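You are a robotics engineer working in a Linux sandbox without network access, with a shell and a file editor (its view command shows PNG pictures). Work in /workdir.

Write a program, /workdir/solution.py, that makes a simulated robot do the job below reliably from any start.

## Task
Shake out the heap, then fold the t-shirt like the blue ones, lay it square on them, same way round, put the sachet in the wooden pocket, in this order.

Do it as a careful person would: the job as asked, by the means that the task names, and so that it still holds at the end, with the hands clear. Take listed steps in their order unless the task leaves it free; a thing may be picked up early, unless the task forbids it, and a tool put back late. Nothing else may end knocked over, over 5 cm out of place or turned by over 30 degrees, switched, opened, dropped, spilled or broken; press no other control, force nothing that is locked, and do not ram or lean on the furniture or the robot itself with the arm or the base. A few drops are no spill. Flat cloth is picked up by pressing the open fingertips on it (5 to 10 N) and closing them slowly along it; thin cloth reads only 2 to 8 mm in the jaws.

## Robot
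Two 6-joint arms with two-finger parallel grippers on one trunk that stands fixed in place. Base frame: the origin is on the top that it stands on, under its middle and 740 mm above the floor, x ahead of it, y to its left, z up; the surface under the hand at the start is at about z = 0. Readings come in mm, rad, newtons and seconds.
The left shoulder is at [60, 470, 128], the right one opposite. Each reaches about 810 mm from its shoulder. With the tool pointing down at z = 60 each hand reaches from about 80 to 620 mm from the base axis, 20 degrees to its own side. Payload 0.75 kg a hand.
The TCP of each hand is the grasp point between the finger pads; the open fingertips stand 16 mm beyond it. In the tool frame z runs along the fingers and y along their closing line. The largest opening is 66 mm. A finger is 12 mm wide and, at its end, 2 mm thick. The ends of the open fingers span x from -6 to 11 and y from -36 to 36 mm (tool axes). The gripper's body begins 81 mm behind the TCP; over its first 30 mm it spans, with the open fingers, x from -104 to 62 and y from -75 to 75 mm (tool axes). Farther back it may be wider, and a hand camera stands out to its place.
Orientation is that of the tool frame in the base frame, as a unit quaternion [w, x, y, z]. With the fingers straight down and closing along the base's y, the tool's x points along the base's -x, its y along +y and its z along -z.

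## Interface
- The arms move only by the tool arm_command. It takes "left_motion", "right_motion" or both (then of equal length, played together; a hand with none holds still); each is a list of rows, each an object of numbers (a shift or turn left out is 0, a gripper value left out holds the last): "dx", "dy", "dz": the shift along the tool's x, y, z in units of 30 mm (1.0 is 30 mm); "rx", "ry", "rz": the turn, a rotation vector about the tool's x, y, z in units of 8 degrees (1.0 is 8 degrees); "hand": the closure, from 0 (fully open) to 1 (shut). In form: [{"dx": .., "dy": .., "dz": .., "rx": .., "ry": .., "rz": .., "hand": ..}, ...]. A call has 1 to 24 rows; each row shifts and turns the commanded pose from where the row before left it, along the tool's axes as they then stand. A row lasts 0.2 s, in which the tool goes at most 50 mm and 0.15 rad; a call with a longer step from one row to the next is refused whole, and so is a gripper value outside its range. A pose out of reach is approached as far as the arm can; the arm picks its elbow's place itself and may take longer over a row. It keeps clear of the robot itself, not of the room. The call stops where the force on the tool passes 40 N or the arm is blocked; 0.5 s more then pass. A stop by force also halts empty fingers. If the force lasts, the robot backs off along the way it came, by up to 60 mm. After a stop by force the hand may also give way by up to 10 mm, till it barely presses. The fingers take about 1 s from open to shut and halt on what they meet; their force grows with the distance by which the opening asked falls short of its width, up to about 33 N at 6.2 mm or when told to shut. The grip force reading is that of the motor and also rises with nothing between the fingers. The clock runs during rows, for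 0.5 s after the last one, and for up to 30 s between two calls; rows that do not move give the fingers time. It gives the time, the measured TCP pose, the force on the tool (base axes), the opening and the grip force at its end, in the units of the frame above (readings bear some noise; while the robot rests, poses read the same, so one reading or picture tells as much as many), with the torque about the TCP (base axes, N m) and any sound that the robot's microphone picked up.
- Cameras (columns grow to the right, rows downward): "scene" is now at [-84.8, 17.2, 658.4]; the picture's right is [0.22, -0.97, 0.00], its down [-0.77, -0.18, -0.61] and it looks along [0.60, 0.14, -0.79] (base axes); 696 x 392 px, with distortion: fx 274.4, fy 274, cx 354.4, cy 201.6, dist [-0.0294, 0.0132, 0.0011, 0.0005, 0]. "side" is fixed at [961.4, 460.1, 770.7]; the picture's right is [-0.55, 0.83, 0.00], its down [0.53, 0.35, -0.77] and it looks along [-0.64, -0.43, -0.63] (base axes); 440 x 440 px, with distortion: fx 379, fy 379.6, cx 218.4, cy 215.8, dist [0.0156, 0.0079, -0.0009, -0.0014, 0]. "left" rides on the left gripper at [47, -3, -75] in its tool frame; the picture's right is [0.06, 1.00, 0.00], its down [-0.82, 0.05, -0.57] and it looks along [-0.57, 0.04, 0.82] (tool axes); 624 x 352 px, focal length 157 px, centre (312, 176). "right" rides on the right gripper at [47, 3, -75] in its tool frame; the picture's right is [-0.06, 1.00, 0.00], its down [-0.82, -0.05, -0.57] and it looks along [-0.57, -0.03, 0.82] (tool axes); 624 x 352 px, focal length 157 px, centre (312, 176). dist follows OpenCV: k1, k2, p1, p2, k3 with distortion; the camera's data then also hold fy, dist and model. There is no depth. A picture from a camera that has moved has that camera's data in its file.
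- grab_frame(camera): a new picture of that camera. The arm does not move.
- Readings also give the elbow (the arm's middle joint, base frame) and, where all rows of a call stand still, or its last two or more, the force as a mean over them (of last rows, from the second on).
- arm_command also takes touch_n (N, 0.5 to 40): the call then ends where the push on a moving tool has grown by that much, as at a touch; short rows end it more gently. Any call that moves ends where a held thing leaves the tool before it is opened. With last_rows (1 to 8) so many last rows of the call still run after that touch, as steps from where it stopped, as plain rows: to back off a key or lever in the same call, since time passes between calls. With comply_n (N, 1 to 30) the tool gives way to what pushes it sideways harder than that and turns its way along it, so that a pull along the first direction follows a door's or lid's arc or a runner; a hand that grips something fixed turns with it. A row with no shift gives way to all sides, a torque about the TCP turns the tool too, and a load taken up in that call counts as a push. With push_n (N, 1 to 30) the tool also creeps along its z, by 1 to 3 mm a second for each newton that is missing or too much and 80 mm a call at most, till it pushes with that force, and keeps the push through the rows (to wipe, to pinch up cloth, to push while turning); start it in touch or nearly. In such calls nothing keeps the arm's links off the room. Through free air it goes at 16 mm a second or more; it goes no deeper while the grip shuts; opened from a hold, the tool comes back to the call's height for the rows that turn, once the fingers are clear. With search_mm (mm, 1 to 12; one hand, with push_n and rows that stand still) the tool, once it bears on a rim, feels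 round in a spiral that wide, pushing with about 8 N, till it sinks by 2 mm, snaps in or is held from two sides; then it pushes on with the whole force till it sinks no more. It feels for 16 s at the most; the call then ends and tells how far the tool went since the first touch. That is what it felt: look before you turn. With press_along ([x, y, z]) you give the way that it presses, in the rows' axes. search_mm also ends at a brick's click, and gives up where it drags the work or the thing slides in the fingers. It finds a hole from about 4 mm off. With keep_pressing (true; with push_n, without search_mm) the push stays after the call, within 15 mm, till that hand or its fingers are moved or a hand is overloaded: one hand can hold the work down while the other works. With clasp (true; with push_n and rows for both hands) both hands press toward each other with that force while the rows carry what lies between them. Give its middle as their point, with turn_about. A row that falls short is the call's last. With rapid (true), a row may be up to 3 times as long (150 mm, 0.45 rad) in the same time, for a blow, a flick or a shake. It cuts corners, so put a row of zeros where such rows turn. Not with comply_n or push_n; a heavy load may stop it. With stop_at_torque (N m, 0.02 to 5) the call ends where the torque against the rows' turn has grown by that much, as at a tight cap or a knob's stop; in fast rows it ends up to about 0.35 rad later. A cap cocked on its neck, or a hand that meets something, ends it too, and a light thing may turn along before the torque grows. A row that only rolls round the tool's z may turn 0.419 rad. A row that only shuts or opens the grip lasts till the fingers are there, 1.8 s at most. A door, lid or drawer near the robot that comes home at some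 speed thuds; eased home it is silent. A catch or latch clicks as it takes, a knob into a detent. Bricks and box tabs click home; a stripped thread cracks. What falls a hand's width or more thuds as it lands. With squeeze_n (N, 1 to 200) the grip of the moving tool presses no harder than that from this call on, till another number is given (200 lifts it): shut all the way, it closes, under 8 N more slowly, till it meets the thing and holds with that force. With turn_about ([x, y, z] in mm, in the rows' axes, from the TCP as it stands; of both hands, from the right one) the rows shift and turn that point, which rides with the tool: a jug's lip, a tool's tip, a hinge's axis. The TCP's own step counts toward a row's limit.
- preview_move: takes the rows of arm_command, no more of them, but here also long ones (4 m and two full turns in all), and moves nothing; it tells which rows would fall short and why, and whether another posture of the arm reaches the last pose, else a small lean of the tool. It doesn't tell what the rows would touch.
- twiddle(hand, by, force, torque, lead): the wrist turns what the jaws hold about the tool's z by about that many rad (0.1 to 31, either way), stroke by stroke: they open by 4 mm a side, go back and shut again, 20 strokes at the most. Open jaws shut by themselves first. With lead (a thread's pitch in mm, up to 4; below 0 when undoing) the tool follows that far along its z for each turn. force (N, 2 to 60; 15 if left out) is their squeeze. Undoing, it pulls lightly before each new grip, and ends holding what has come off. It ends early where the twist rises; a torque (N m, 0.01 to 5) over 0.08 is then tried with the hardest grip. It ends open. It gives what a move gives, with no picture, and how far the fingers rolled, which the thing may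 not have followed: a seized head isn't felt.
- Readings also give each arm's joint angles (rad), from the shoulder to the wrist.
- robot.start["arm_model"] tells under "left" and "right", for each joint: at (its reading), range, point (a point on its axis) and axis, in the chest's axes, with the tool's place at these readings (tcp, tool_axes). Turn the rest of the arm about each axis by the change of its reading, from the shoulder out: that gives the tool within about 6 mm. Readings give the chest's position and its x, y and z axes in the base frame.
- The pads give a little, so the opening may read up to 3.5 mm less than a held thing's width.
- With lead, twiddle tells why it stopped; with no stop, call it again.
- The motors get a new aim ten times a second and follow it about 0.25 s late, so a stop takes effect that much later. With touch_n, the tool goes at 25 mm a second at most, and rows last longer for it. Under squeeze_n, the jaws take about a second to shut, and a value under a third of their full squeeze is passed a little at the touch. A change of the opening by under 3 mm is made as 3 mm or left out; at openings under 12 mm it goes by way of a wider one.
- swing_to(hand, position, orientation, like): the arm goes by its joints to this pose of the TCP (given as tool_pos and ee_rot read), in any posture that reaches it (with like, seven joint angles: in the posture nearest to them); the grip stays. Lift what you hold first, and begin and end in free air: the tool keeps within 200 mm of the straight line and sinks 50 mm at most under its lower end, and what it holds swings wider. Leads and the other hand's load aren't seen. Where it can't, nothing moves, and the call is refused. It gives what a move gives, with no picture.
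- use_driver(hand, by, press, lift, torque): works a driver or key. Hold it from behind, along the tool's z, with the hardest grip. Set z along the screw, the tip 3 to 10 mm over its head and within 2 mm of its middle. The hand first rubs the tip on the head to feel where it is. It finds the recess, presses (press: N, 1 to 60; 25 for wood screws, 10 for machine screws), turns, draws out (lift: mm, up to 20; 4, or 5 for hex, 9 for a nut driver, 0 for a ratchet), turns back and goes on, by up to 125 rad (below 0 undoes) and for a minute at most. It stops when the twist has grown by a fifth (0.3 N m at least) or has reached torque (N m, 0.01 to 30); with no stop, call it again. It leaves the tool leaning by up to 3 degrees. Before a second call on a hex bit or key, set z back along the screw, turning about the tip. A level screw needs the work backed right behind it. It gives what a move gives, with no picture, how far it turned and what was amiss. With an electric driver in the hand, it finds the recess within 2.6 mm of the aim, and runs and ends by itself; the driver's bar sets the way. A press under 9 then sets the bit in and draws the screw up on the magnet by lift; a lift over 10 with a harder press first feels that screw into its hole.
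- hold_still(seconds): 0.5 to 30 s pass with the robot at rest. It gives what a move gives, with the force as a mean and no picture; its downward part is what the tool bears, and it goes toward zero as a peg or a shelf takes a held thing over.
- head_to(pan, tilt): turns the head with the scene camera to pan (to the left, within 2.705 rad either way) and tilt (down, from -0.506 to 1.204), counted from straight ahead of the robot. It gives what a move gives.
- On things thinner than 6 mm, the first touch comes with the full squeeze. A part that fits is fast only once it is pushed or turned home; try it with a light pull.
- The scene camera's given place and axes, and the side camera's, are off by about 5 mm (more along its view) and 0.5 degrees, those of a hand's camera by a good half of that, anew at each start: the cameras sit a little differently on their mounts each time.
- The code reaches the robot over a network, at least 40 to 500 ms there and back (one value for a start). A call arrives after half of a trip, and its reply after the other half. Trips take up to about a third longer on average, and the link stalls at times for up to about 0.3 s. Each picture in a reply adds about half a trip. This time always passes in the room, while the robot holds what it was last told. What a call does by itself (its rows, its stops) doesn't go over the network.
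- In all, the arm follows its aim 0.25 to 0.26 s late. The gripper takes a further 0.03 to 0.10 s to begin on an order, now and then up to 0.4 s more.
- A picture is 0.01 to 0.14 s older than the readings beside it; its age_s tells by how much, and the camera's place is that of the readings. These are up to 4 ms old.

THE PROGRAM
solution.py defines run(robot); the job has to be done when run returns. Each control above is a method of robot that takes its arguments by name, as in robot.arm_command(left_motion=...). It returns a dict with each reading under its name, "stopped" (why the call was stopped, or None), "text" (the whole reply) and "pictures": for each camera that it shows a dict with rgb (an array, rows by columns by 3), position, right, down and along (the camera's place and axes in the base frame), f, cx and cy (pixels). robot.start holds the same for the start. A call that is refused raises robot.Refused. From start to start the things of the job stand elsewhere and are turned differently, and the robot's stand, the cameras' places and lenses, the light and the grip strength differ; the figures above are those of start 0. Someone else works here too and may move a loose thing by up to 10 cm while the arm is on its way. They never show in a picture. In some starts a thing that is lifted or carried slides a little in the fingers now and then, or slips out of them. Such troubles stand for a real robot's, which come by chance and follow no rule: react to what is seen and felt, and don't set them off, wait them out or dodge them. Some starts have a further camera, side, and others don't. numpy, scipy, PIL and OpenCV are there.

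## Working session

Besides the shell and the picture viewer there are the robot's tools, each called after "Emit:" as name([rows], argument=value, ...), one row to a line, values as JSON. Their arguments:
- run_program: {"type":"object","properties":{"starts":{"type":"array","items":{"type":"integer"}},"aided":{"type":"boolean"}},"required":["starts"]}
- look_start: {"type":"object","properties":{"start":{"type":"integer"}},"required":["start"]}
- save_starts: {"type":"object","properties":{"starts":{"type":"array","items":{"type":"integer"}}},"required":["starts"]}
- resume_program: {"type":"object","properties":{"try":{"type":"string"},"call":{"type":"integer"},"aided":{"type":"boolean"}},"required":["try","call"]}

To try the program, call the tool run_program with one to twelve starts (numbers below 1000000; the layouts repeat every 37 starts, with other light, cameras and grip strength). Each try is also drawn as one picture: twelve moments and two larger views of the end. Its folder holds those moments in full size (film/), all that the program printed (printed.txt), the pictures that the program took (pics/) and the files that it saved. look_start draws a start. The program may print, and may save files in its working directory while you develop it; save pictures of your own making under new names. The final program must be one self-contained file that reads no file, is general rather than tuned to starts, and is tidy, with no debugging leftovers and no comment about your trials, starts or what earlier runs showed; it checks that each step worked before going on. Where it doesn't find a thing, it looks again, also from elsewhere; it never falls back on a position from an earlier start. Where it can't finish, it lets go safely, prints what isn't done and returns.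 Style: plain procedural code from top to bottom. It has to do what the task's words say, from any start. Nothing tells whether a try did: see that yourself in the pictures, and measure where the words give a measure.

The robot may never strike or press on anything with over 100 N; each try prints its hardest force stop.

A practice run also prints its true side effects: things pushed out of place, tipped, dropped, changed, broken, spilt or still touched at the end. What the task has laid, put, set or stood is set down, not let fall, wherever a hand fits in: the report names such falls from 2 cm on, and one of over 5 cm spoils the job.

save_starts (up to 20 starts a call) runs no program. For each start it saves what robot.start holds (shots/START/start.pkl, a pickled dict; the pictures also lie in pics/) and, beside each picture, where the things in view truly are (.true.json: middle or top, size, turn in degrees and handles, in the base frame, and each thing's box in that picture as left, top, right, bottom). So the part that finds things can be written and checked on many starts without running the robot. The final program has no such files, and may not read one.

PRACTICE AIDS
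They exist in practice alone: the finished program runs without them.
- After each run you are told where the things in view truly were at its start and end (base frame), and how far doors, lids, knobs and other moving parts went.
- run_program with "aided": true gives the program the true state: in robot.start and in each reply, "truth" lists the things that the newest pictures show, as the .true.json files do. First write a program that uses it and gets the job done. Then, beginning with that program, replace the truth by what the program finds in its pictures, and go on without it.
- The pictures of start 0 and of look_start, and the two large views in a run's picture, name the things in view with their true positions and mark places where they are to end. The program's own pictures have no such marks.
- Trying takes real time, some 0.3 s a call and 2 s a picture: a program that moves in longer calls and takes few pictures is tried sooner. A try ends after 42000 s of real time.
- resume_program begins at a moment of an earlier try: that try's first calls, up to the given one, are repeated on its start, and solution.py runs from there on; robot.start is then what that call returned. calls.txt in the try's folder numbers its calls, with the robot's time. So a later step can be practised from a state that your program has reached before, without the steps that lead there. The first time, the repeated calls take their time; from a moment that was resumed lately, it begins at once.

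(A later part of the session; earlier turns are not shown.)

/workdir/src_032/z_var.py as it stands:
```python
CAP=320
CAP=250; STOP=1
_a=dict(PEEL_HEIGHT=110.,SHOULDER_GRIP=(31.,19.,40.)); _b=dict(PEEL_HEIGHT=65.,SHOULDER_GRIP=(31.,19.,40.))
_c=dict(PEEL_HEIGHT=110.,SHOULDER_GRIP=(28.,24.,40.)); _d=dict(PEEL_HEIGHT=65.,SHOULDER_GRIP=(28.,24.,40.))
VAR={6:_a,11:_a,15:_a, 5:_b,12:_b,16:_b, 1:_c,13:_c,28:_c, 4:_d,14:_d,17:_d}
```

```bash
cd /workdir; sed -n 1,400p src/c_steps.py
```

```text
# Pinching cloth

def edge_grip(hand, inner, out, toward, width, tilt, pitch, follow):
    """A grip across an edge: one fingertip at inner on the cloth, the other width mm farther out and lower."""
    middle, slope = inner + out * width / 2, np.tan(np.radians(pitch))
    head = heading(perp(out) * np.sign(perp(out) @ toward))
    R = leaning(hand, [on_level(middle, -8), on_level(middle + 8 * along(head), 50)], head, tilt,
                (heading(-out), pitch))
    return {'middle': middle, 'R': R, 'span': width * np.hypot(1, slope), 'rise': width / 2 * slope,
            'draw': -out * (follow * width + 4 * give(hand, middle)),
            'peek': along(head) * max(0, 14 - 50 * R[:2, 2] @ along(head)) + 38 * slope * out}


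def corner_target(corner, ahead, aside, grip, toward):
    """The target for a pinch at a corner whose edges face ahead and aside."""
    inner = corner - grip[0] * ahead - grip[1] * aside
    return inner, along(grip[2]) @ (ahead, aside), toward, [(aside, grip[1]), (ahead, grip[0])]


def give(hand, p):
    """By how many mm the arm yields to a newton there."""
    return (distance(hand, p) / 460) ** 2


def hover(grips, z):
    """Hold the open hands over their grips so that their cameras see them."""
    ways = {}
    for hand, grip in grips.items():
        p = grip['middle'] + grip['peek']
        ways[hand] = [way(hand, 0.85 * p + 0.15 * aim(hand)[:2], z + 55, grip['R'], closure(grip['span']), FAST),
                      way(hand, p, z, grip['R'])]
    go(ways)


def press_and_shut(grips, surface):
    """Press the open fingertips down till the force shows it, and close them slowly along the table."""
    level = {hand: max(surface, grip['rise']) for hand, grip in grips.items()}
    go({hand: [point(grip['middle'], level[hand] + 18, grip['R'], closure(grip['span']))]
        for hand, grip in grips.items()}, 14)
    log('   lag', {h: np.round(lag(h), 1) for h in grips}, 'F', {h: force(h)[2] for h in grips})  #dev
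    ways = {}
    for hand, grip in grips.items():
        p, off = grip['middle'], np.clip(lag(hand), -6, (6, 6, 8))
        z = level[hand] - off[2] - 4 * give(hand, p) + 12 * norm(grip['R'][:2, 2])
        ways[hand] = [point(p - off[:2] - 1.5 * along(bearing(hand, p)), z, grip['R'])]
    for _ in range(4):
        play(route(ways, 9))
        show('down', ways)  #dev
        ways = {hand: [point(p, p[2] - min(11 - force(hand)[2], 8) * give(hand, p), R)]
                for hand, (p, R) in S['aim'].items() if hand in grips and force(hand)[2] < 6.5}
        if not ways:
            break
    paths = {}
    for hand, grip in grips.items():
        p, R = S['aim'][hand]
        p = p - (0, 0, (np.clip(10 - force(hand)[2], 0, 8) - np.clip(force(hand)[2] - 18, 0, 6) / 2) * give(hand, p))
        draw = on_level(grip['draw'], -grip['rise'])
        paths[hand] = [(p, R, S['closed'][hand])] + [(p + draw * k, R, 1.) for k in (0.1, 0.35, 0.65, 0.85, 0.93, 1)]
        S['pinched'][hand] = grip['middle'], R
    S['squeeze'] = 30
    play(paths)
    S['squeeze'] = 200
    if any(holds(hand) and S['reading'][hand + '_grip_force'] < 10 for hand in grips):
        set_fingers(grips, 1.)
    show('pinch', grips)  #dev


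def poor_grips(grips, least, together=False):
    """Open the hands that hold less cloth than that, or all of them if they work too closely to try again singly."""
    poor = [hand for hand in grips if not holds(hand) or opening(hand) < least]
    paths = {}
    for hand in grips if poor and together else poor:
        p, R = on_level(aim(hand), measured(hand)[0][2] + 9), S['aim'][hand][1]
        paths[hand] = [(p, R, 1.), (p, R, 1.), (p, R, closure(grips[hand]['span']))]
    if paths:
        log('   MISSED', list(paths))  #dev
        play(paths)
    return list(paths)


def pinch_edges(shirt, targets, pitch=4., tilts=(0, 0), surface=2., follow=0.35, thick=1.55, together=False):
    """Pinch the shirt next to its outline. Gives the pinched points as the scene camera would place them.

    A target is the inner fingertip's place, the way to the outer one, roughly the way that the hand faces, and the way
    and distance to each edge close by.
    """
    todo, pinched = list(targets), {}
    for deeper, gap, steeper, least in ((0, 9, 0, thick), (4, 5, -5, 0.8 * thick), (8, 9, 4, 0)):
        grips, inward = {}, {}
        for hand in todo:
            inner, out, toward, edges = targets[hand]
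            width = min((far + deeper) / max(normal @ out, 0.1) for normal, far in edges) + gap
            inward[hand] = -deeper * sum(normal for normal, _ in edges)
            grips[hand] = edge_grip(hand, inner + S['offset'][hand] + inward[hand], out, toward, width,
                                    tilts[HANDS.index(hand)], pitch + steeper, follow)
        hover(grips, surface + 38)
        for hand, grip in grips.items():
            inner, _, _, edges = targets[hand]
            cam, planned = hand_picture(hand), inner + S['offset'][hand]
            c, rely = colours(cam, surface + 1.5), reliance(cam, surface)
            seen = planned + rely @ match_shirt(hand, c, shirt, inner, 0.13 + 0.03 * surface)
            S['offset'][hand] = seen - inner
            S['offsets'][hand].append(seen - inner)
            for normal, far in edges:
                log('   edge', hand, edge_along(c, seen + far * normal, normal, 16 + 2 * deeper), 'rely', round(np.trace(rely) - 1, 2))  #dev
                seen = seen + rely @ normal * (edge_along(c, seen + far * normal, normal, 16 + 2 * deeper) or 0)
            grip['middle'] = grip['middle'] + seen - planned
            pinched[hand] = seen - S['offset'][hand] + inward[hand]
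        press_and_shut(grips, surface)
        todo = poor_grips(grips, least, together)
        if not todo:
            return pinched
    raise RuntimeError('the fingers get no hold of the t-shirt')


def put_back():
    """After a mishap near the table: take what a hand still holds back to where it was pinched, and let go."""
    ways = {}
    for hand in filter(holds, HANDS):
        p, R = S['pinched'][hand]
        height = 12 + min(0.3 * norm(aim(hand)[:2] - p), 90)
        ways[hand] = [way(hand, (aim(hand)[:2] + p) / 2, max(height, aim(hand)[2] / 2), R), way(hand, p, 10, R)]
    if ways:
        play(route(ways, 28))
    let_go(HANDS)


def put_down():
    """After a mishap in the air: draw what is still held out on the table, and let go. Gives where the hands did."""
    high = [hand for hand in HANDS if holds(hand) and aim(hand)[2] > 60]
    if len(high) < 2:
        let_go([hand for hand in HANDS if hand not in high], 40)
    if not high:
        return None
    if len(high) == 2:
        half = norm(aim('left') - aim('right')) / 2
        stations = (480, half, -55, 440, 55), (370, half, -55, 250, 40), (190, half, -55, 20, 20)
    else:
        stations = (430, 70, 0, 510, 70), (520, 35, 0, 510, 70), (325, 100, -35, 265, 45), (130, 170, -70, 20, 20)
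    ways = {hand: [aloft(hand, aim(hand), max(aim(hand)[2], 400), 55)]
            + [aloft(hand, (x, y + SIDE[hand] * out), z, tilt) for x, out, y, z, tilt in stations] for hand in high}
    play(route(ways))
    held = np.array([aim(hand)[:2] for hand in high])
    let_go(high, 34)
    return held


# Shaking out

def choose_place(cam, shirt, half_shape, best_x, xs):
    """Where on the table a shape, given by one half, lies clear of the other things."""
    c = colours(cam, 0)
    things = solid_part(c['wood'] | c['blue'] | c['purple'], 6) & ~grown(shirt, 8)
    spots = np.array([(x, y) for x in xs for y in range(-130, 46, 5)], float)
    shape = np.array([(u, s * v) for u, v in half_shape for s in (-1, 1)], float)
    room = sample(clearance(things | ~S['table']), spots[:, None] + shape).min(1)
    best = (np.minimum(room, 24) - np.abs(spots - (best_x, -50)) @ (0.2, 0.15)).argmax()
    log('   place', spots[best], 'room', round(float(room[best])))  #dev
    return spots[best]


def pinch_heap(ends, takers):
    """Pinch ends of the heap; takers tells which hand takes which end."""
    on_pile = (np.abs(to_frame(ends, S['board']) - (PILE_MIDDLE, 0)) < PILE / 2 - 15).all(1).any()
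    insist(on_pile and 'the t-shirt lies crumpled on the pile')

    def grip_at(hand, p):
        out = unit(ends[takers[hand]] - ends[1 - takers[hand]])
        return {'middle': p, 'out': out, 'span': 36, 'rise': 0, 'draw': -4 * out, 'peek': 0,
                'R': leaning(hand, [on_level(p, -8), on_level(p, 110)], bearing(hand, p), 24)}

    grips = {hand: grip_at(hand, ends[k] - 12 * unit(ends[k] - ends[1 - k])) for hand, k in takers.items()}
    for depth, least in (13, 1.85), (19, 1.5), (26, 0):
        hover(grips, 70)
        for hand, grip in grips.items():
            c = colours(hand_picture(hand), 5)
            cloth = c['yellow'] & c['seen'] & around(grip['middle'], 55)
            insist(cloth.sum() < 25 and 'the heap is not where it was seen')
            inside = -clearance(c['yellow'] | ~c['seen'])[cloth]
            points = GRID[cloth][inside >= min(depth, inside.max())]
            outmost = points @ grip['out'] - 0.35 * norm(points - grip['middle'], axis=1)
            grips[hand] = grip_at(hand, points[outmost.argmax()])
        press_and_shut(grips, 3.)
        grips = {hand: grips[hand] for hand in poor_grips(grips, least)}
        if not grips:
            return
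    raise RuntimeError('the fingers get no hold of the heap')


def draw_nearer(ends, k):
    """One hand draws the end of the heap that the other one cannot reach toward that hand."""
    hand, toward = HANDS[1 - k], -along(bearing(HANDS[k], ends[k]))
    pinch_heap(ends, {hand: k})
    p, R = S['aim'][hand]
    carry({hand: [raised(hand, 45), way(hand, p[:2] + 90 * toward, 45, R), way(hand, p[:2] + 120 * toward, 14, R)]}, 30)
    let_go([hand], 34)


def spread_heap(cam, shirt, ends, half):
    """Lift the heap by its ends, stretch and shake it, and draw it out toward the robot. Gives where it was let go."""
    x0, y0 = choose_place(cam, shirt, [(0, 235), (40, 215), (90, 165), (200, 165), (325, 165)], 165, range(135, 200, 5))
    pinch_heap(ends, {'left': 0, 'right': 1})

    def held(hand, x, z, tilt):
        return aloft(hand, vec(x, y0 + SIDE[hand] * half), z, tilt)

    carry({hand: [raised(hand, 90), aloft(hand, (held(hand, 380, 450, 55)[0] + aim(hand)) / 2, 290, 40),
                  held(hand, 380, 450, 55)] for hand in HANDS})
    while half < 220 and force('right')[1] - force('left')[1] < 7:
        half += 18
        carry({hand: [held(hand, 380, 450, 55)] for hand in HANDS})
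    log('   stretched', half)  #dev
    half -= 4
    shake(2)
    carry({hand: [held(hand, x0 + 390, 375, 55), held(hand, x0 + 240, 240, 40), held(hand, x0, 20, 20)]
           for hand in HANDS})
    let_go(HANDS, 34, {hand: vec(-12, 12 * SIDE[hand]) for hand in HANDS})
    return vec((x0, y0 + half), (x0, y0 - half))


def pinch_hem(shirt, hem, first):
    """Pinch the hem's corners, the left hand that with the index first. Gives half the span that keeps it taut."""
    across = unit(hem[1] - hem[0])
    pinch_edges(shirt, {hand: corner_target(hem[k], -perp(across), (2 * k - 1) * across, HEM_GRIP,
                                            along(0.7 * bearing(hand, hem[k])))
                        for hand, k in zip(HANDS, (first, 1 - first))}, 3, (15, 15), thick=1.85)
    log('   hem span', round(norm(aim('left') - aim('right')) / 2 + 3), 'of', round(norm(hem[1] - hem[0]) / 2))  #dev
    return norm(aim('left') - aim('right')) / 2 + 3


def lay_from_hem(cam, shirt, hem, first):
    """Hang the shirt from its hem, shake it, and draw it out flat toward the robot. Gives where it was let go."""
    shape = [(0, 160), (120, 160), (245, 195), (290, 215), (330, 230), (385, 135), (425, 55), (420, 0)]
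    x0, y0 = choose_place(cam, shirt, shape, 120, range(95, 160, 5))
    half = pinch_hem(shirt, hem, first)

    def at(hand, x):
        return spot(vec(x0, y0, 2), hand, x - x0 + S['offset'][hand][0], half)

    def held(hand, x, z, tilt):
        return way(hand, at(hand, x), z, facing(-90 * SIDE[hand], min(tilt, 45)))

    carry({hand: [raised(hand, 70), held(hand, np.clip(hem[0, 0], 320, 460), 330, 50), held(hand, 460, 535, 72)]
           for hand in HANDS})
    shake(1)
    peek('side'); log('   tension', (force('right') - force('left'))[1] / 2)  #dev
    ways = {}
    for hand in HANDS:
        R = laying(hand, vec(0, 0, 0), HEM_GRIP[2], 12, 3)
        ways[hand] = [held(hand, 590, 440, 65), held(hand, 400, 290, 45), way(hand, at(hand, x0 + 90), 70, R),
                      way(hand, at(hand, x0 + 18), 4, R, None, 30)]
    carry(ways)
    let_go(HANDS, 24, {hand: 24 * along((180 - HEM_GRIP[2]) * SIDE[hand]) for hand in HANDS})
    return np.array([at(hand, x0) for hand in HANDS])


def lay_crosswise(shirt, hem):
    """Lay the shirt down with one corner of its hem behind the other, so that the hands can change corners."""
    half = pinch_hem(shirt, hem, 0)
    stations = ((300, -55, 90, 240, 40), (350, -55, 90, 440, 55), (350, -110, 135, 440, 55), (350, -170, 180, 400, 55),
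                (350, -90, 180, 220, 40), (350, 40, 180, 12, 20))
    carry({hand: [raised(hand, 70)] + [aloft(hand, vec(x, y) + SIDE[hand] * half * along(turn), z, tilt)
                                       for x, y, turn, z, tilt in stations] for hand in HANDS})
    let_go(HANDS, 24, {hand: vec(0, 20) for hand in HANDS})


def shake_out():
    """Work on the shirt till it lies flat, front down, with its hem toward the robot. Gives its mask and frame."""
    moves, held = [None], None
    for moves_left in range(12, -1, -1):
        cam, shirt = search('t-shirt', find_shirt)
        last = next(move for move in moves[::-1] if move != 'mishap')
        misfit, hem = find_hem(shirt, held if last == 'spread' else ())
        frame = flat_frame(shirt, hem) if misfit < 5 else None
        note('shake out', moves, 'hem', round(misfit, 1), 'area', shirt.sum() * CELL ** 2, 'print', shows_print(cam, shirt))  #dev
        if frame is not None and not shows_print(cam, shirt):
            return shirt, frame
        insist(not moves_left and 'the t-shirt does not come to lie flat')
        ends = far_ends(cam, shirt) if held is None else new_ends(shirt, held)
        stretch, area = list(map(distance, HANDS, ends)), shirt.sum() * CELL ** 2
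        by_hem = area > 70000 and misfit < 8 if last in ('spread', 'crosswise') else area > 115000 and misfit < 5.5
        if by_hem:
            first = hem[:, 0 if last == 'crosswise' else 1].argmax()
            stuck = moves[-2:] == ['mishap'] * 2 or (moves[-3:] == ['hem'] * 3 and frame is None)
            by_hem = not stuck and max(map(distance, HANDS, hem[[first, 1 - first]])) < 735
        try:
            if by_hem and frame is not None:
                move, held = 'crosswise', lay_crosswise(shirt, hem)
            elif by_hem:
                move, held = 'hem', lay_from_hem(cam, shirt, hem, first)
            elif max(stretch) > 735:
                move = 'nearer'
                draw_nearer(ends, np.argmax(stretch))
            else:
                half = 185 if held is None and area < 36000 else min(185, norm(ends[0] - ends[1]) / 2)
                move, held = 'spread', spread_heap(cam, shirt, ends, half)
        except RuntimeError:
            mishap()  #dev
            laid = put_down()
            move, held = ('mishap', held) if laid is None else ('put down', laid)
        moves.append(move)


# Folding

def fold_over(hand, frame, start, flat, line, top):
    """Carry the pinched point from start over the line to the mirror image of its place on the flat shirt."""
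    pivot = line + 5

    def at(u, v, z, pace):
        return way(hand, spot(frame, hand, u, v) + S['offset'][hand], z, S['pinched'][hand][1], None, pace)

    arc = []
    for angle in (40, 70, 105, 135):
        u, v = start + (flat - start) * min(1, angle / 105)
        out, up = 0.93 * (v - pivot) * along(angle)
        arc.append(at(u, pivot + out, 4 + up, 28))
    end = 2 * pivot - flat[1]
    log('   fold', hand, np.round(start), np.round(flat), round(end))  #dev
    carry({hand: arc + [at(flat[0], end + 14, top + 10, 28), at(flat[0], end, top, 15)]})
    let_go([hand], 22, {hand: -22 * outward(frame, hand)})


def smoothed_out(edge):
    """Where a point of the outline would be on the flat shirt; a sleeve with its end turned in lies farther up."""
    if edge[0] < 200:
        return edge
    return edge + (min(19, norm(CUFF - edge)) * unit(CUFF - edge) if edge[0] < CUFF[0] + 10 else (-8, 14))


def fold_edges(shirt, frame, edges, bite, line, tops):
    """Pinch the sides at edges, and fold first the left and then the right one over the line."""
    pinched = pinch_edges(shirt, {hand: (spot(frame, hand, u, v - bite), outward(frame, hand), along(frame[2]),
                                         [(outward(frame, hand), bite)]) for hand, (u, v) in edges.items()})
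    start = {hand: to_frame(p, frame) * (1, SIDE[hand]) for hand, p in pinched.items()}
    if len(edges) == 2:
        u, v = start['right']
        flap, aside = v - line - 5, tipped(S['aim']['right'][1], frame[2] + 90, 25)
        carry({'right': [way('right', spot(frame, 'right', u, v - 0.04 * flap) + S['offset']['right'], 4 + 0.25 * flap,
                             aside)]}, 28)
    for hand, top in zip(HANDS, tops):
        if hand in edges:
            fold_over(hand, frame, start[hand], start[hand] + smoothed_out(edges[hand]) - edges[hand], line, top)


def waist(edge):
    return vec(55, reach_at(edge, 55))


def cuff(edge):
    """The place for the fingers on a sleeve's end."""
    sleeve = edge[(edge[:, 0] > 235) & (edge[:, 0] < 365)]
    insist(len(sleeve) == 0 and 'the t-shirt has left its place')
    u = min(sleeve[sleeve[:, 1] > sleeve[:, 1].max() - 3, 0].mean() - 16, 325)
    return vec(u, reach_at(edge, u))


def fold_in_sides(shirt, frame):
    """Fold in the sides at the hem, then at the sleeves. Gives the shirt's new mask."""
    for find, bite, line, tops in (waist, 16, WAIST_LINE, (7, 7)), (cuff, 18, CUFF_LINE, (9, 13)):
        for tries_left in (3, 2, 1, 0):
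            edges = {hand: find(half_outline(shirt, frame, hand)) for hand in HANDS}
            note('sides', find.__name__, {h: np.round(e) for h, e in edges.items()})  #dev
            edges = {hand: edge for hand, edge in edges.items() if edge[1] > 122}
            if not edges:
                break
            insist(not tries_left and 'a side of the t-shirt does not stay folded')
            try:
                fold_edges(shirt, frame, edges, bite, line, tops)
                shirt = look_at_shirt()
            except RuntimeError:
                mishap()  #dev
                put_back()
                before, shirt = shirt, look_at_shirt()
                if abs(shirt.sum() / before.sum() - 1) < 0.04:
                    frame = frame + on_level(GRID[shirt].mean(0) - GRID[before].mean(0), 0)
    return shirt


def end_corners(shirt, frame, end, grip):
    """Targets at the corners of the near (-1) or far (1) end of the shirt, once its sides are folded in."""
    targets = {}
    for hand in HANDS:
        u = ends_at(shirt, frame, 60 * SIDE[hand], 4)[end > 0]
        v = np.clip(reach_at(half_outline(shirt, frame, hand), u - end * (grip[0] + 10)), 68, 112)
        u = ends_at(shirt, frame, (v - grip[1]) * SIDE[hand], 3)[end > 0]
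        log('   corner', hand, round(u), round(v))  #dev
        out = outward(frame, hand)
        targets[hand] = corner_target(spot(frame, hand, u, v), end * along(frame[2]), out, grip, -out)
    return targets


def near_tilts(frame):
    """The tilts that keep both hands, at the near corners of the shirt, clear of each other and the robot's post."""
    return np.clip(vec(2, 0) - vec(0.2, -0.2) * frame[1], 2, 16)


def hem_middle(shirt, frame):
    """The middle of the folded shirt's near end."""
    u = np.mean([ends_at(shirt, frame, v, 10)[0] for v in (-60, 60)])
```

```bash
cd /workdir; sed -n 400,760p src/c_steps.py; cat src/z_dev.py src/z_var.py
```

```text
    u = np.mean([ends_at(shirt, frame, v, 10)[0] for v in (-60, 60)])
    left, right = (np.mean([reach_at(half_outline(shirt, frame, hand), u + k) for k in (20, 35, 50)]) for hand in HANDS)
    return vec(u, (left - right) / 2)


def fold_shoulders(shirt, frame):
    """Pinch both shoulders, draw the shirt clear of the robot's post, and carry them over the hem."""
    hem = hem_middle(shirt, frame)
    drag = vec(np.clip(207 - place(hem, frame)[0], 0, 100), 0)
    pinched = pinch_edges(shirt, end_corners(shirt, frame, 1, SHOULDER_GRIP), 7., (24, 24), 3., 0.4, 1.85)
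    start = {hand: to_frame(p, frame) for hand, p in pinched.items()}
    first, half = dict(S['aim']), (start['left'] - start['right'])[1] / 2 + STRETCH
    shoulders = (start['left'] + start['right']) / 2 + drag

    def arc(angles, hem):
        lower = vec(*place(hem, frame), frame[2] + heading(shoulders - hem))
        ways = {hand: [] for hand in HANDS}
        for hand, tilt in zip(HANDS, near_tilts(frame)):
            p0 = place(start[hand] + drag + (8, STRETCH * SIDE[hand]), frame) + S['offset'][hand]
            p1 = spot(lower, hand, -PAST_HEM, half) + usual_offset([hand])
            last = laying(hand, lower, SHOULDER_GRIP[2], tilt + 9, 22)
            for angle in angles:
                back, up = along(angle)
                R = tipped(blend(first[hand][1], last, (1 - back) / 2), frame[2] - 90 * SIDE[hand], 12 * up)
                ways[hand].append(way(hand, p0 + (p1 - p0) * (1 - back) / 2, 14 + min(165 * up, PEEL_HEIGHT), R, None,
                                      30 if 0 < angle < 165 else 20))
        carry(ways)

    log('   hem', np.round(hem), 'drag', np.round(drag), start, half)  #dev
    arc((0, 25, 50, 75), hem + drag)
    shirt = find_shirt(picture('scene'))
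    insist(shirt is None and 'the t-shirt has left its place')
    log('   hem now', np.round(hem_middle(shirt, frame))); peek('side')  #dev
    arc((95, 115, 135, 155, 170, 180), np.clip(hem_middle(shirt, frame), hem + drag - 40, hem + drag + 40))
    show('landed'); peek('side')  #dev
    let_go(HANDS, 24, {hand: 22 * along(frame[2] + (180 - SHOULDER_GRIP[2]) * SIDE[hand]) for hand in HANDS})


def fold_in_half(shirt, frame):
    """Gives the folded shirt's mask and frame."""
    for _ in range(3):
        frame = centred(shirt, vec(*GRID[shirt].mean(0), frame[2]), -185, 170)[0]
        note('strip', np.round(frame, 1), np.round(ends_at(shirt, frame, 0, 80)), [(u, *(round(reach_at(half_outline(shirt, frame, h), u - 210)) for h in HANDS)) for u in range(20, 400, 40)])  #dev
        try:
            fold_shoulders(shirt, frame)
        except RuntimeError:
            mishap()  #dev
            put_back()
        shirt = look_at_shirt()
        lengths = [np.ptp(ends_at(shirt, frame, v, 10)) for v in (-55, 55)]
        note('packet', np.round(lengths), np.round(ends_at(shirt, frame, 0, 70)))  #dev
        if all(-25 < length - PILE[0] < 55 for length in lengths):
            return shirt, folded_frame(shirt, frame)[0]
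        insist(min(lengths) < 350 and 'the t-shirt is folded askew')
    raise RuntimeError('the shoulders do not stay on the hem')


# Moving the board

def work_place(board, shirt):
    """A free place for the board at which both hands reach the pile."""
    off_shirt, on_table = clearance(shirt), -clearance(S['table'])
    rim = np.array([p for k in np.linspace(-1, 1, 8) for s in (-1, 1) for p in ((k, s), (s, k))])
    rim = rim * BOARD / 2 + (BOARD_MIDDLE, 0)
    spots = np.array([(x, y) for x in range(120, 330, 10) for y in range(100, 460, 10)], float)

    def lack(distances, least):
        return np.maximum(least - distances.min(1), 0)

    best = (np.inf,)
    for turn in range(-50, 11, 5):
        edge = spots[:, None] + place(rim, vec(0, 0, turn))
        grips = spots[:, None] + place([(40, FOLD_SPAN), (40, -FOLD_SPAN), (305, -FOLD_SPAN)], vec(0, 0, turn))
        cost = 6 * (lack(sample(off_shirt, edge), 35) + lack(sample(on_table, edge), -10)
                    + lack(distance('left', edge), 135) + lack(norm(edge, axis=-1), 80))
        cost += 3 * lack(distance('left', grips[:, :1]), 235)
        cost += np.maximum(distance('right', grips[:, 1:]) - (740, 710), 0).sum(1)
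        cost += 0.04 * norm(spots - board[:2], axis=1) + 0.3 * abs(turn - board[2]) + 0.4 * abs(turn + 10)
        if cost.min() < best[0]:
            best = cost.min(), vec(*spots[cost.argmin()], turn)
    log('   work place', best)  #dev
    return best[1]


def is_at(board, goal, within):
    return norm(board[:2] - goal[:2]) < within and abs(board[2] - goal[2]) < 0.4 * within


def past_the_foot(board):
    """The board's frame, moved away from the left arm's foot if it is too close to that."""
    foot = to_frame(SHOULDER['left'], board) - (BOARD_MIDDLE, 0)
    gap = np.clip(foot, -BOARD / 2, BOARD / 2) - foot
    return vec(*place(unit(gap) * max(135 - norm(gap), 0), board), board[2])


def slide_board(board, goal, within):
    """Take the board by the side wall of its pocket and slide it to goal."""
    wall = (-4, -61)
    p = place(wall, board) + usual_offset()
    R = leaning('left', [on_level(p, 10)], board[2])
    go({'left': [way('left', p, 150, R, closure(50), FAST), way('left', p, 52, R)]})
    seen = match_board(hand_picture('left'), board, -1)
    log('   board', np.round(board, 1), 'by hand', seen if seen is None else np.round(seen, 1))  #dev
    if seen is None:
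        doubt('board', board)
        seen = board + on_level(usual_offset(), 0)
    off = np.clip(lag('left'), -8, 8)
    p = place(wall, seen) - 0.6 * off[:2]
    R = leaning('left', [on_level(p, 10)], seen[2])
    go({'left': [point(p, 36, R), point(p, 14 - off[2], R, None, 15)]})
    S['squeeze'] = 40
    set_fingers(['left'], 1., 5)
    show('wall', ['left'])  #dev
    insist(not 3 < opening('left') < 13 and 'the fingers have missed the pocket')
    shift, z, target = aim('left')[:2] - place(wall, board), aim('left')[2] + 6, goal
    for _ in range(3):
        stations = [*map(past_the_foot, np.linspace(S['board'], target, 2 + int(norm(target - S['board']) / 34))[1:-1]),
                    target]
        go({'left': [way('left', place(wall, at) + shift, z, rotation((0, 0, np.radians(at[2] - board[2]))) @ R)
                     for at in stations]}, 18, 0.05)
        S['board'] = target
        found = find_board(picture('scene'), goal)
        log('   at', found, 'goal', goal)  #dev
        if found is None or is_at(found, goal, 0.6 * within):
            break
        target = target + np.clip(goal - found, (-25, -25, -12), (25, 25, 12))


def bring_board(goal, within):
    for tries_left in range(4, -1, -1):
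        board = look_at_board()
        note('board', np.round(board, 1), 'goal', np.round(goal, 1))  #dev
        if is_at(board, goal, within):
            return board
        insist(not tries_left and 'the board does not go to its place')
        with suppress(RuntimeError):
            slide_board(board, goal, within)
        S['squeeze'] = 200
        let_go(['left'], max(26, opening('left')))


# Laying the folded shirt on the pile

def lead_fold(frame, level, grips, *stations):
    """Lead the held fold through stations: how far ahead of and above its place on a shirt at frame, and the pace."""
    turn = rotation((0, 0, np.radians(frame[2])))
    carry({hand: [way(hand, place(grip + (u, 0), frame), level + z, turn @ R, None, pace) for u, z, pace in stations]
           for hand, (grip, R) in grips.items()})
    log('   lag', {h: np.round(lag(h)) for h in HANDS}, 'w', [opening(h) for h in HANDS], 'T', round((force('right') - force('left'))[1] / 2, 1))  #dev


def pinch_fold(frame):
    """Pinch all layers at the last fold. Gives the shirt's frame, half its size, and the pinched points."""
    S['offset'] = {hand: usual_offset([hand]) for hand in HANDS}
    for tries_left in (2, 1, 0):
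        shirt = search('t-shirt', lambda cam: find_shirt(cam, 20))[1]
        frame, half = folded_frame(shirt, frame)
        ahead, targets = along(frame[2]), {}
        for hand in HANDS:
            u = ends_at(shirt, frame, FOLD_SPAN * SIDE[hand], 5)[1] - FOLD_BITE
            targets[hand] = spot(frame, hand, u, FOLD_SPAN), ahead, -outward(frame, hand), [(ahead, FOLD_BITE)]
        try:
            return frame, half, pinch_edges(shirt, targets, 8., FOLD_TILTS, 6., thick=3.4, together=True)
        except RuntimeError as trouble:
            mishap()  #dev
            put_back()
            insist(not tries_left and trouble)


def lift_by_fold(frame):
    """Lift the shirt by its last fold. Gives the hands' poses in the shirt's frame, and the way down.

    The way down leads from where the shirt hangs over its collar's place to where it lies drawn out.
    """
    frame, half, pinched = pinch_fold(frame)
    log('   half', np.round(half), 'frame', np.round(frame, 1), 'grips', {h: np.round(to_frame(p, frame)) for h, p in pinched.items()}); peek('side')  #dev
    shift = np.mean([measured(hand)[0][:2] - pinched[hand] for hand in HANDS], 0)
    frame = frame + on_level(shift, 0)
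    grips = {hand: (to_frame(measured(hand)[0], frame) + (0, STRETCH * SIDE[hand]),
                    rotation((0, 0, -np.radians(frame[2]))) @ S['aim'][hand][1]) for hand in HANDS}
    long = 2 * half[0] - FOLD_BITE + 8
    lead_fold(frame, 0, grips, (-4, 35, 20), (-25, 90, 28), (-65, 150, 30), (-110, long, 30),
              (-125, PILE_TOP + long + 25, 30))
    peek('side')  #dev
    return grips, [(-long - 22, long + 22, 30), (-long - 5, long - 12, 20), (45 - long, long - 45, 28),
                   (105 - long, long - 95, 28), (-45, 55, 28), (-12, 30, 20), (0, 18, 12)]


def make_room(frame):
    """Move the folded shirt to the right, out of the board's way. Gives its new frame."""
    goal = vec(290, -70, 0)
    grips, down = lift_by_fold(frame)
    lead_fold(goal, 0, grips, *down, (0, 14, 10))
    let_go(HANDS, 28, dict.fromkeys(HANDS, vec(18, 0)))
    return goal


def lay_on_pile(pile, frame):
    """Lift the folded shirt by its fold, set its collar on the pile's near end and draw it out over the pile."""
    goal = pile + on_level(usual_offset(), 0)
    grips, down = lift_by_fold(frame)
    for tries_left in (2, 1, 0):
        log('   hang pile', np.round(pile, 1), 'goal', np.round(goal, 1))  #dev
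        lead_fold(goal, PILE_TOP, grips, down[0])
        peek('side')  #dev
        lead_fold(goal, PILE_TOP, grips, *down[1:])
        off = off_pile(picture('scene'), pile)
        show('set'); log('   off', np.round(off)); peek('side')  #dev
        laid, goal = goal, vec(*place(-off, goal), goal[2])
        if not tries_left or (off[0] < 7 and abs(off[1]) < 9):
            break
        lead_fold(laid, PILE_TOP, grips, *down[4:1:-1], np.add(down[0], (22, 0, 0)))
    lead_fold(goal, PILE_TOP, grips, (0, 14, 10))
    peek('scene')  #dev
    let_go(HANDS, 28, dict.fromkeys(HANDS, 18 * along(pile[2])))


def lies_square(pile):
    """Whether the shirt's four edges are those of the pile."""
    shirt = search('t-shirt', lambda cam: find_shirt(cam, PILE_TOP + 14))[1]
    sides = [side_line(half_outline(shirt, pile, hand), -60, 85) @ (1, u) for hand in HANDS for u in (-60, 85)]
    off = np.r_[np.abs(ends_at(shirt, pile, 0, 70)) - PILE[0] / 2, np.array(sides) - PILE[1] / 2]
    note('on pile: near far left left right right', np.round(off))  #dev
    peek('side')  #dev
    return np.abs(off).max() < 25


def fold_onto_pile():
    """Gives whether the shirt has come to lie square on the pile."""
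    shirt, frame = shake_out()
    shirt = fold_in_sides(shirt, frame)
    shirt, frame = fold_in_half(shirt, frame)
    if frame[1] > 10:
        frame, shirt = make_room(frame), look_at_shirt()
    S['home'] = look_at_board()
    board = bring_board(work_place(S['home'], shirt), 22)
    pile = search('pile', lambda cam: find_pile(cam, board))[1]
    lay_on_pile(pile, frame)
    return lies_square(pile)


def return_board():
    if S['home'] is not None:
        bring_board(S['home'], 14)
        S['home'] = None


# The sachet

def take_sachet(hand, sachet, level):
    """Grip the sachet across its width. Gives how high the fingertips are over what it lies on."""
    head = max(sachet[2] + vec(-180, 0, 180), key=lambda a: along(a) @ along(0.6 * bearing(hand, sachet)))
    p = sachet[:2] + 22 * along(head)
    R = leaning(hand, [on_level(p, 0), on_level(p, 60)], head)
    go({hand: [way(hand, p, 150, R, 0., FAST), way(hand, p, level + 62, R)]})
    seen = find_sachet(hand_picture(hand), around(sachet, 140))
    log('   sachet', np.round(sachet), 'by hand', seen if seen is None else np.round(seen))  #dev
    if seen is None:
        doubt('sachet', sachet)
        seen = sachet + on_level(usual_offset(), 0)
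    R = leaning(hand, [on_level(seen, 0), on_level(seen, 60)], head + (seen[2] - head + 90) % 180 - 90)
    go({hand: [point(seen, level + 34, R)]})
    off = np.clip(lag(hand), -9, 9)
    go({hand: [point(seen[:2] - off[:2], level + 7 - off[2], R)]}, 16)
    S['squeeze'] = 9
    set_fingers([hand], 1., 2)
    show('sachet', [hand])  #dev
    insist(not 15 < opening(hand) < 50 and 'the fingers have missed the sachet')
    return measured(hand)[0][2] - level


def set_down(hand, p, R, z):
    """Lower the held sachet till it touches, which is when the fingertips are at about z, and let go."""
    carry({hand: [way(hand, p, z + 12, R)]}, 14)
    play(route({hand: [way(hand, p, z - lag(hand)[2] - 8, R)]}, 3), touch_n=5)
    show('set down', [hand])  #dev
    set_fingers([hand], closure(opening(hand) + 12), 3)
    go({hand: [raised(hand, aim(hand)[2] + 35, 20), raised(hand, 160, FAST), parked(hand)]})


def hand_across(height):
    """Carry the sachet low over the table to where the left hand reaches it."""
    z, middle = aim('right')[2] + 16, vec(265, 15)
    carry({'right': [raised('right', z, 15), way('right', middle, z, facing(0))]}, 36)
    set_down('right', middle, facing(0), height)


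def put_in_pocket(board, height):
    """Carry the sachet in from the side, just over the rim, and lower it where the hand's camera sees the pocket."""
    R, z = leaning('left', [on_level(board, 10)], board[2] - 90), height + 41

    def beside(v, level, pace=None):
        return way('left', place((-5, v), board), level, R, None, pace)

    carry({'left': [raised('left', z - 20, 15), beside(-230, z - 8), beside(-165, z)]}, 36)
    high = z - np.clip(lag('left')[2], -12, 0)
    carry({'left': [beside(-140, high, 15), beside(40, high)]}, 36)
    seen = match_board(hand_picture('left'), board, 1)
    log('   pocket', np.round(board, 1), 'by hand', seen if seen is None else np.round(seen, 1))  #dev
    seen = board + on_level(usual_offset(), 0) if seen is None else seen
    R = leaning('left', [on_level(seen, 10)], seen[2] - 90)
    carry({'left': [way('left', seen, z - 4, R)]}, 20)
    set_down('left', seen[:2] - np.clip(lag('left')[:2], -8, 8), R, POCKET_FLOOR + height)


def stow_sachet():
    for moves_left in range(7, -1, -1):
        board = look_at_board()
        sachet = search('sachet', lambda cam: find_sachet(cam, grown(S['table'], 10)))[1]
        u, v = to_frame(sachet, board)
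        note('sachet', np.round(sachet), 'in pocket frame', round(u), round(v))  #dev
        if abs(u) < 34 and abs(v) < 70:
            return
        insist(not moves_left and 'the sachet does not get into the pocket')
        hand = 'left' if distance('left', sachet) < 570 else 'right'
        height = 0
        try:
            height = take_sachet(hand, sachet, BOARD_TOP if -45 < u < 60 and abs(v) < BOARD[1] / 2 else 0)
            if hand == 'left':
                put_in_pocket(board, height)
            else:
                hand_across(height)
        except RuntimeError:
            mishap()  #dev
            if holds(hand):
                play(route({hand: [way(hand, aim(hand), height + 2, S['aim'][hand][1])]}, 7))
            let_go([hand], FULL_OPENING)


# The job

def run(robot):
    S.update(robot=robot, reading=robot.start, view=None, board=None, home=None, squeeze=200, pinched={},
             adrift=set(), doubts=[],
             told=dict.fromkeys(HANDS, 200), closed=dict.fromkeys(HANDS, 0.),
             offset={hand: vec(0, 0) for hand in HANDS}, offsets={hand: [] for hand in HANDS})
    S['aim'] = {hand: measured(hand) for hand in HANDS}
    todo = ['fold the t-shirt and lay it on the pile', 'put the sachet in the pocket']
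    try:
        park(HANDS)
        S['table'] = search('table', find_table)[1]
        look_at_board()
        for tries_left in (1, 0):
            try:
                if not fold_onto_pile():
                    print('Not done: the t-shirt is on the pile, but its edges are not square with it.')
                break
            except RuntimeError as trouble:
                mishap()  #dev
                put_down()
                return_board()
                insist(not tries_left and trouble)
        todo[0] = 'slide the board back to its place'
        return_board()
        del todo[0]
        stow_sachet()
    except (RuntimeError, robot.Refused) as trouble:
        mishap()  #dev
        S['aim'] = {hand: measured(hand) for hand in HANDS}
        put_down()
        print(f'Not done: {"; ".join(todo)}. Reason: {trouble}.')


# ---- development harness
import traceback
def log(*a):
    with open('log.txt','a') as f: print(*a,file=f)
def truth(name):
    for t in S.get('truth') or []:
        if t['name']==name: return t
def note(*a):
    t=truth('yellow t-shirt'); log('==',S['reading']['time_s'],*a)
    if t: log('      truth',{k:v for k,v in t.items() if k not in('name','box')})
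    if a[0] in('board','sachet') or 'pile' in a[0]: log('      ',[{k:v for k,v in t.items() if k in('centre','top','yaw','tilt')} for t in S.get('truth') or [] if t['name'] in('wooden pocket','folded blue t-shirt','sachet')])
def show(tag,hands=HANDS):
    r=S['reading']; s=f"[{tag}] t={r['time_s']}"
    for h in hands: s+=f"\n    {h[0]} tip={np.round(measured(h)[0],1)} err={np.round(lag(h),1)} F={r[h+'_force']} w={r[h+'_gripper_width']} g={r[h+'_grip_force']}"
    log(s)
def mishap(): log('   MISHAP',traceback.format_exc().strip().splitlines()[-1]); show('mishap')
def picture(camera):
    r=S['robot'].grab_frame(camera=camera)
    if camera=='scene' and 'truth' in r: S['truth']=r['truth']
    return r['pictures'][camera]
def peek(*cams):
    for c in cams:
        try: picture(c)
        except Exception: pass
    t=truth('yellow t-shirt')
    if 'scene' in cams and t: log('      truth',{k:v for k,v in t.items() if k not in('name','box')})
import contextlib
@contextlib.contextmanager
def suppress(e):
    try: yield
    except e: mishap()
class TimeUp(Exception): pass
_play=play
def play(paths,**o):
    if S['reading']['time_s']>S.get('cap',CAP): raise TimeUp
    return _play(paths,**o)
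DROP=None; FLIP=0; STOP=0
_shake,_sp,_lc,_ls=shake,shows_print,lay_crosswise,lies_square
def shake(n):
    S['shakes']=S.get('shakes',0)+1
    if DROP and S['shakes']==DROP[0]: set_fingers([DROP[1]],0.6); log('forced drop'); raise RuntimeError('dropped')
    _shake(n)
def shows_print(cam,shirt): return True if FLIP and not S.get('flipped') else _sp(cam,shirt)
def lay_crosswise(*a): S['flipped']=1; return _lc(*a)
def lies_square(pile):
    r=_ls(pile)
    if DROP or FLIP or STOP: S['cap']=0
    return r
_run=run
def run(robot):
    S['truth']=robot.start.get('truth'); t=truth('linen board')
    if t:
        L=min(LAY,key=lambda s:np.hypot(LAY[s][0]-t['centre'][0],LAY[s][1]-t['centre'][1])); globals().update(VAR.get(L,{})); log('layout',L,VAR.get(L))
    try: _run(robot); log('end',S['reading']['time_s'])
    except Exception: log(traceback.format_exc())
LAY={0: [430.0, 389.0], 1: [390.0, 378.0], 2: [362.0, 382.0], 3: [398.0, 306.0], 4: [390.0, 335.0], 5: [521.0, 327.0], 6: [340.0, 332.0], 7: [446.0, 345.0], 8: [475.0, 417.0], 9: [381.0, 461.0], 10: [445.0, 367.0], 11: [350.0, 351.0], 12: [352.0, 303.0], 13: [479.0, 438.0], 14: [393.0, 304.0], 15: [398.0, 337.0], 16: [359.0, 315.0], 17: [386.0, 348.0], 18: [506.0, 386.0], 19: [415.0, 345.0], 20: [465.0, 420.0], 21: [333.0, 342.0], 22: [432.0, 388.0], 23: [361.0, 385.0], 24: [339.0, 331.0], 25: [391.0, 446.0], 26: [469.0, 281.0], 27: [503.0, 453.0], 28: [487.0, 424.0], 29: [444.0, 427.0], 30: [627.0, 325.0], 31: [400.0, 372.0], 32: [416.0, 384.0], 33: [345.0, 322.0], 34: [356.0, 302.0], 35: [359.0, 483.0], 36: [378.0, 336.0]}
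CAP=320
CAP=330; STOP=0
VAR={}
```

```bash
cd /workdir/runs; ls | tail -30; cat ../dev/st2.py; cat ../dev/fin3.py
```

```text
027_start120
027_start121
027_start139
027_start141
032_start1005
032_start112
032_start115
032_start116
032_start122
032_start123
032_start124
032_start125
032_start126
032_start127
032_start128
032_start139
033_start127
034_start127
035_start129
035_start130
035_start131
035_start132
035_start133
035_start134
035_start135
035_start136
035_start137
035_start138
035_start140
035_start178
"""st2.py runs..: per run: flat, after waist, strip, mid-carry, packet in the strip frame (uses order of hand pictures)"""
import sys,re,glob; sys.path.insert(0,'/workdir/dev'); sys.path.insert(0,'/workdir')
from tv import load
import numpy as np, cv2, os, solution as m
m.log=lambda *a:None
def times(r):
    g=[float(t[1]) for t in (l.split() for l in open(r+'/calls.txt')) if len(t)>3 and t[3]=='grab_frame']
    fs=[f for f in sorted(glob.glob(r+'/pics/*.png')) if '/000_' not in f]
    return list(zip(g,fs))
def at(r,t,cam='scene',k=0):
    T=[(a,f) for a,f in times(r) if cam in f]; i=int(np.argmin([abs(a-0.2-t) for a,f in T])); return T[min(i+k,len(T)-1)][1]
if __name__=='__main__':
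  rows=[]; s=float(os.environ.get('S',1.5))
  for r in sys.argv[1:]:
    L=open(r+'/log.txt').read(); g=re.findall(r'== ([\d.]+) strip \[([^\]]*)\]',L)
    if not g: continue
    ts=float(g[0][0]); fr=np.array(g[0][1].split(),float)
    w=[float(x) for x in re.findall(r'== ([\d.]+) sides waist',L) if float(x)<=ts]; c=[float(x) for x in re.findall(r'== ([\d.]+) sides cuff',L) if float(x)<=ts]
    p=[float(x) for x in re.findall(r'== ([\d.]+) packet',L)]
    F={'flat':lambda:at(r,w[-2]),'waist':lambda:at(r,w[-1]),'strip':lambda:at(r,ts),'mid':lambda:at(r,p[-1],k=-1),'packet':lambda:at(r,p[-1])}
    for k in os.environ.get('K','flat,waist,strip,mid,packet').split(','):
        W=250 if k in('flat','waist') else 135
        uu,vv=np.meshgrid(np.arange(270,-240,-s),np.arange(W,-W,-s),indexing='ij')
        try: cam=load(F[k]())
        except Exception: rows.append(np.zeros(uu.shape+(3,),np.uint8)); continue
        im=cv2.remap(cam['rgb'],m.project(cam,m.on_level(m.place(np.stack([uu,vv],-1),fr),6)),None,cv2.INTER_CUBIC)[:,:,::-1].copy()
        for v in(-94,94): im[::4,int((W+v)/s)]=(255,0,0)
        cv2.putText(im,r.split('start')[-1],(4,16),0,0.55,(0,0,255),2); rows.append(im)
  out=[[]]
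  for im in rows:
    if sum(x.shape[1] for x in out[-1])+im.shape[1]>int(os.environ.get('W',1900)): out.append([])
    out[-1].append(im)
  out=[np.hstack(o) for o in out]; w=max(o.shape[1] for o in out)
  cv2.imwrite('/workdir/view/m.png',np.vstack([np.pad(o,((0,0),(0,w-o.shape[1]),(0,0))) for o in out]))
"""fin3.py runs..: packet before the lift, shirt on the pile from above, and the last side crop"""
import sys,glob,re; sys.path.insert(0,'/workdir/dev'); sys.path.insert(0,'/workdir')
from tv import load
import numpy as np, cv2, os, solution as m
m.log=lambda *a:None
H=int(os.environ.get('H',310))
def view(c,fr,z,n=155):
    S=2*n/H; uu,vv=np.meshgrid(n-S*np.arange(H),n-S*np.arange(H),indexing='ij')
    im=cv2.remap(c['rgb'],m.project(c,m.on_level(m.place(np.stack([uu,vv],-1),fr),z)),None,cv2.INTER_CUBIC)[:,:,::-1].copy()
    for v in(-94,94): im[::5,int((n+v)/S)]=(255,0,0)
    for u in(-114,114): im[int((n+u)/S),::5]=(255,0,0)
    return im
def crop(c,p,r=200):
    px=m.project(c,np.array([p],float))[0]; s=r*c['f']/np.linalg.norm(p-c['position'])
    M=np.float32([[H/2/s,0,H/2-px[0]*H/2/s],[0,H/2/s,H/2-px[1]*H/2/s]])
    return cv2.warpAffine(c['rgb'][:,:,::-1].copy(),M,(H,H),flags=cv2.INTER_CUBIC)
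def timed(r,cam):
    import json
    T=[l.split() for l in open(r+'/calls.txt')]; g=[float(t[1]) for t in T if len(t)>3 and t[3]=='grab_frame']
    fs=sorted(glob.glob(r+'/pics/*.png')); return fs
if __name__=='__main__':
  rows=[]
  for r in sys.argv[1:]:
    L=open(r+'/log.txt').read(); g=re.findall(r'hang pile \[([^\]]*)\]',L); s=re.findall(r'frame \[([^\]]*)\] grips',L)
    if not g: continue
    pile=np.array(g[-1].split(),float); fr=np.array(s[-1].split(),float)
    fs=sorted(glob.glob(r+'/pics/*_scene.png'))[1:]; cams=[load(f) for f in fs]; m.S['table']=m.find_table(cams[0])
    on=[i for i,c in enumerate(cams) if m.sample(m.colours(c,62)['yellow'],m.place(np.array([[-30,50],[-30,-50],[30,55.]]),pile)).min()>.5 and i>6]
    k=on[0]; n=[i for i in on if i<k+8 and all(j in on for j in range(k,i+1))]
    last=k+int(os.environ.get('K',2))+len(g)-1
    row=[view(cams[k-1],fr,20),view(cams[last],pile,62)]
    sd=[f for f in sorted(glob.glob(r+'/pics/*_side.png')) if '000_' not in f]
    row.append(crop(load(sd[-1]),np.array([*pile[:2],45]),170) if sd else crop(cams[last],np.array([*pile[:2],45]),190))
    cv2.putText(row[0],r.split('start')[-1],(4,20),0,0.7,(0,0,255),2); rows+=row
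  n=int(os.environ.get('N',6))
  while len(rows)%n: rows.append(rows[0]*0)
  cv2.imwrite('/workdir/view/m.png',np.vstack([np.hstack(rows[i:i+n]) for i in range(0,len(rows),n)]))
```

```bash
cd /workdir/runs; K=flat,waist,strip,packet S=0.55 W=3 python3 ../dev/st2.py 035_start* ; python3 -c "
from PIL import Image; print(Image.open('/workdir/view/m.png').size)"
```

```text
(1953, 1276)Traceback (most recent call last):
  File "/workdir/runs/../dev/st2.py", line 33, in <module>
    out=[np.hstack(o) for o in out]; w=max(o.shape[1] for o in out)
         ~~~~~~~~~^^^
    return _nx.concatenate(arrs, 1, dtype=dtype, casting=casting)
           ~~~~~~~~~~~~~~~^^^^^^^^^^^^^^^^^^^^^^^^^^^^^^^^^^^^^^^
ValueError: need at least one array to concatenate
```

```bash
cd /workdir/runs; K=flat,waist,strip,packet S=1.7 W=1820 python3 ../dev/st2.py 035_start129 035_start130 035_start131 035_start132 035_start134 035_start135 035_start136 035_start138; cp ../view/m.png ../view/a.png; python3 ../dev/fin3.py 035_start*; cp ../view/m.png ../view/b.png
```

```text
(no output)
```

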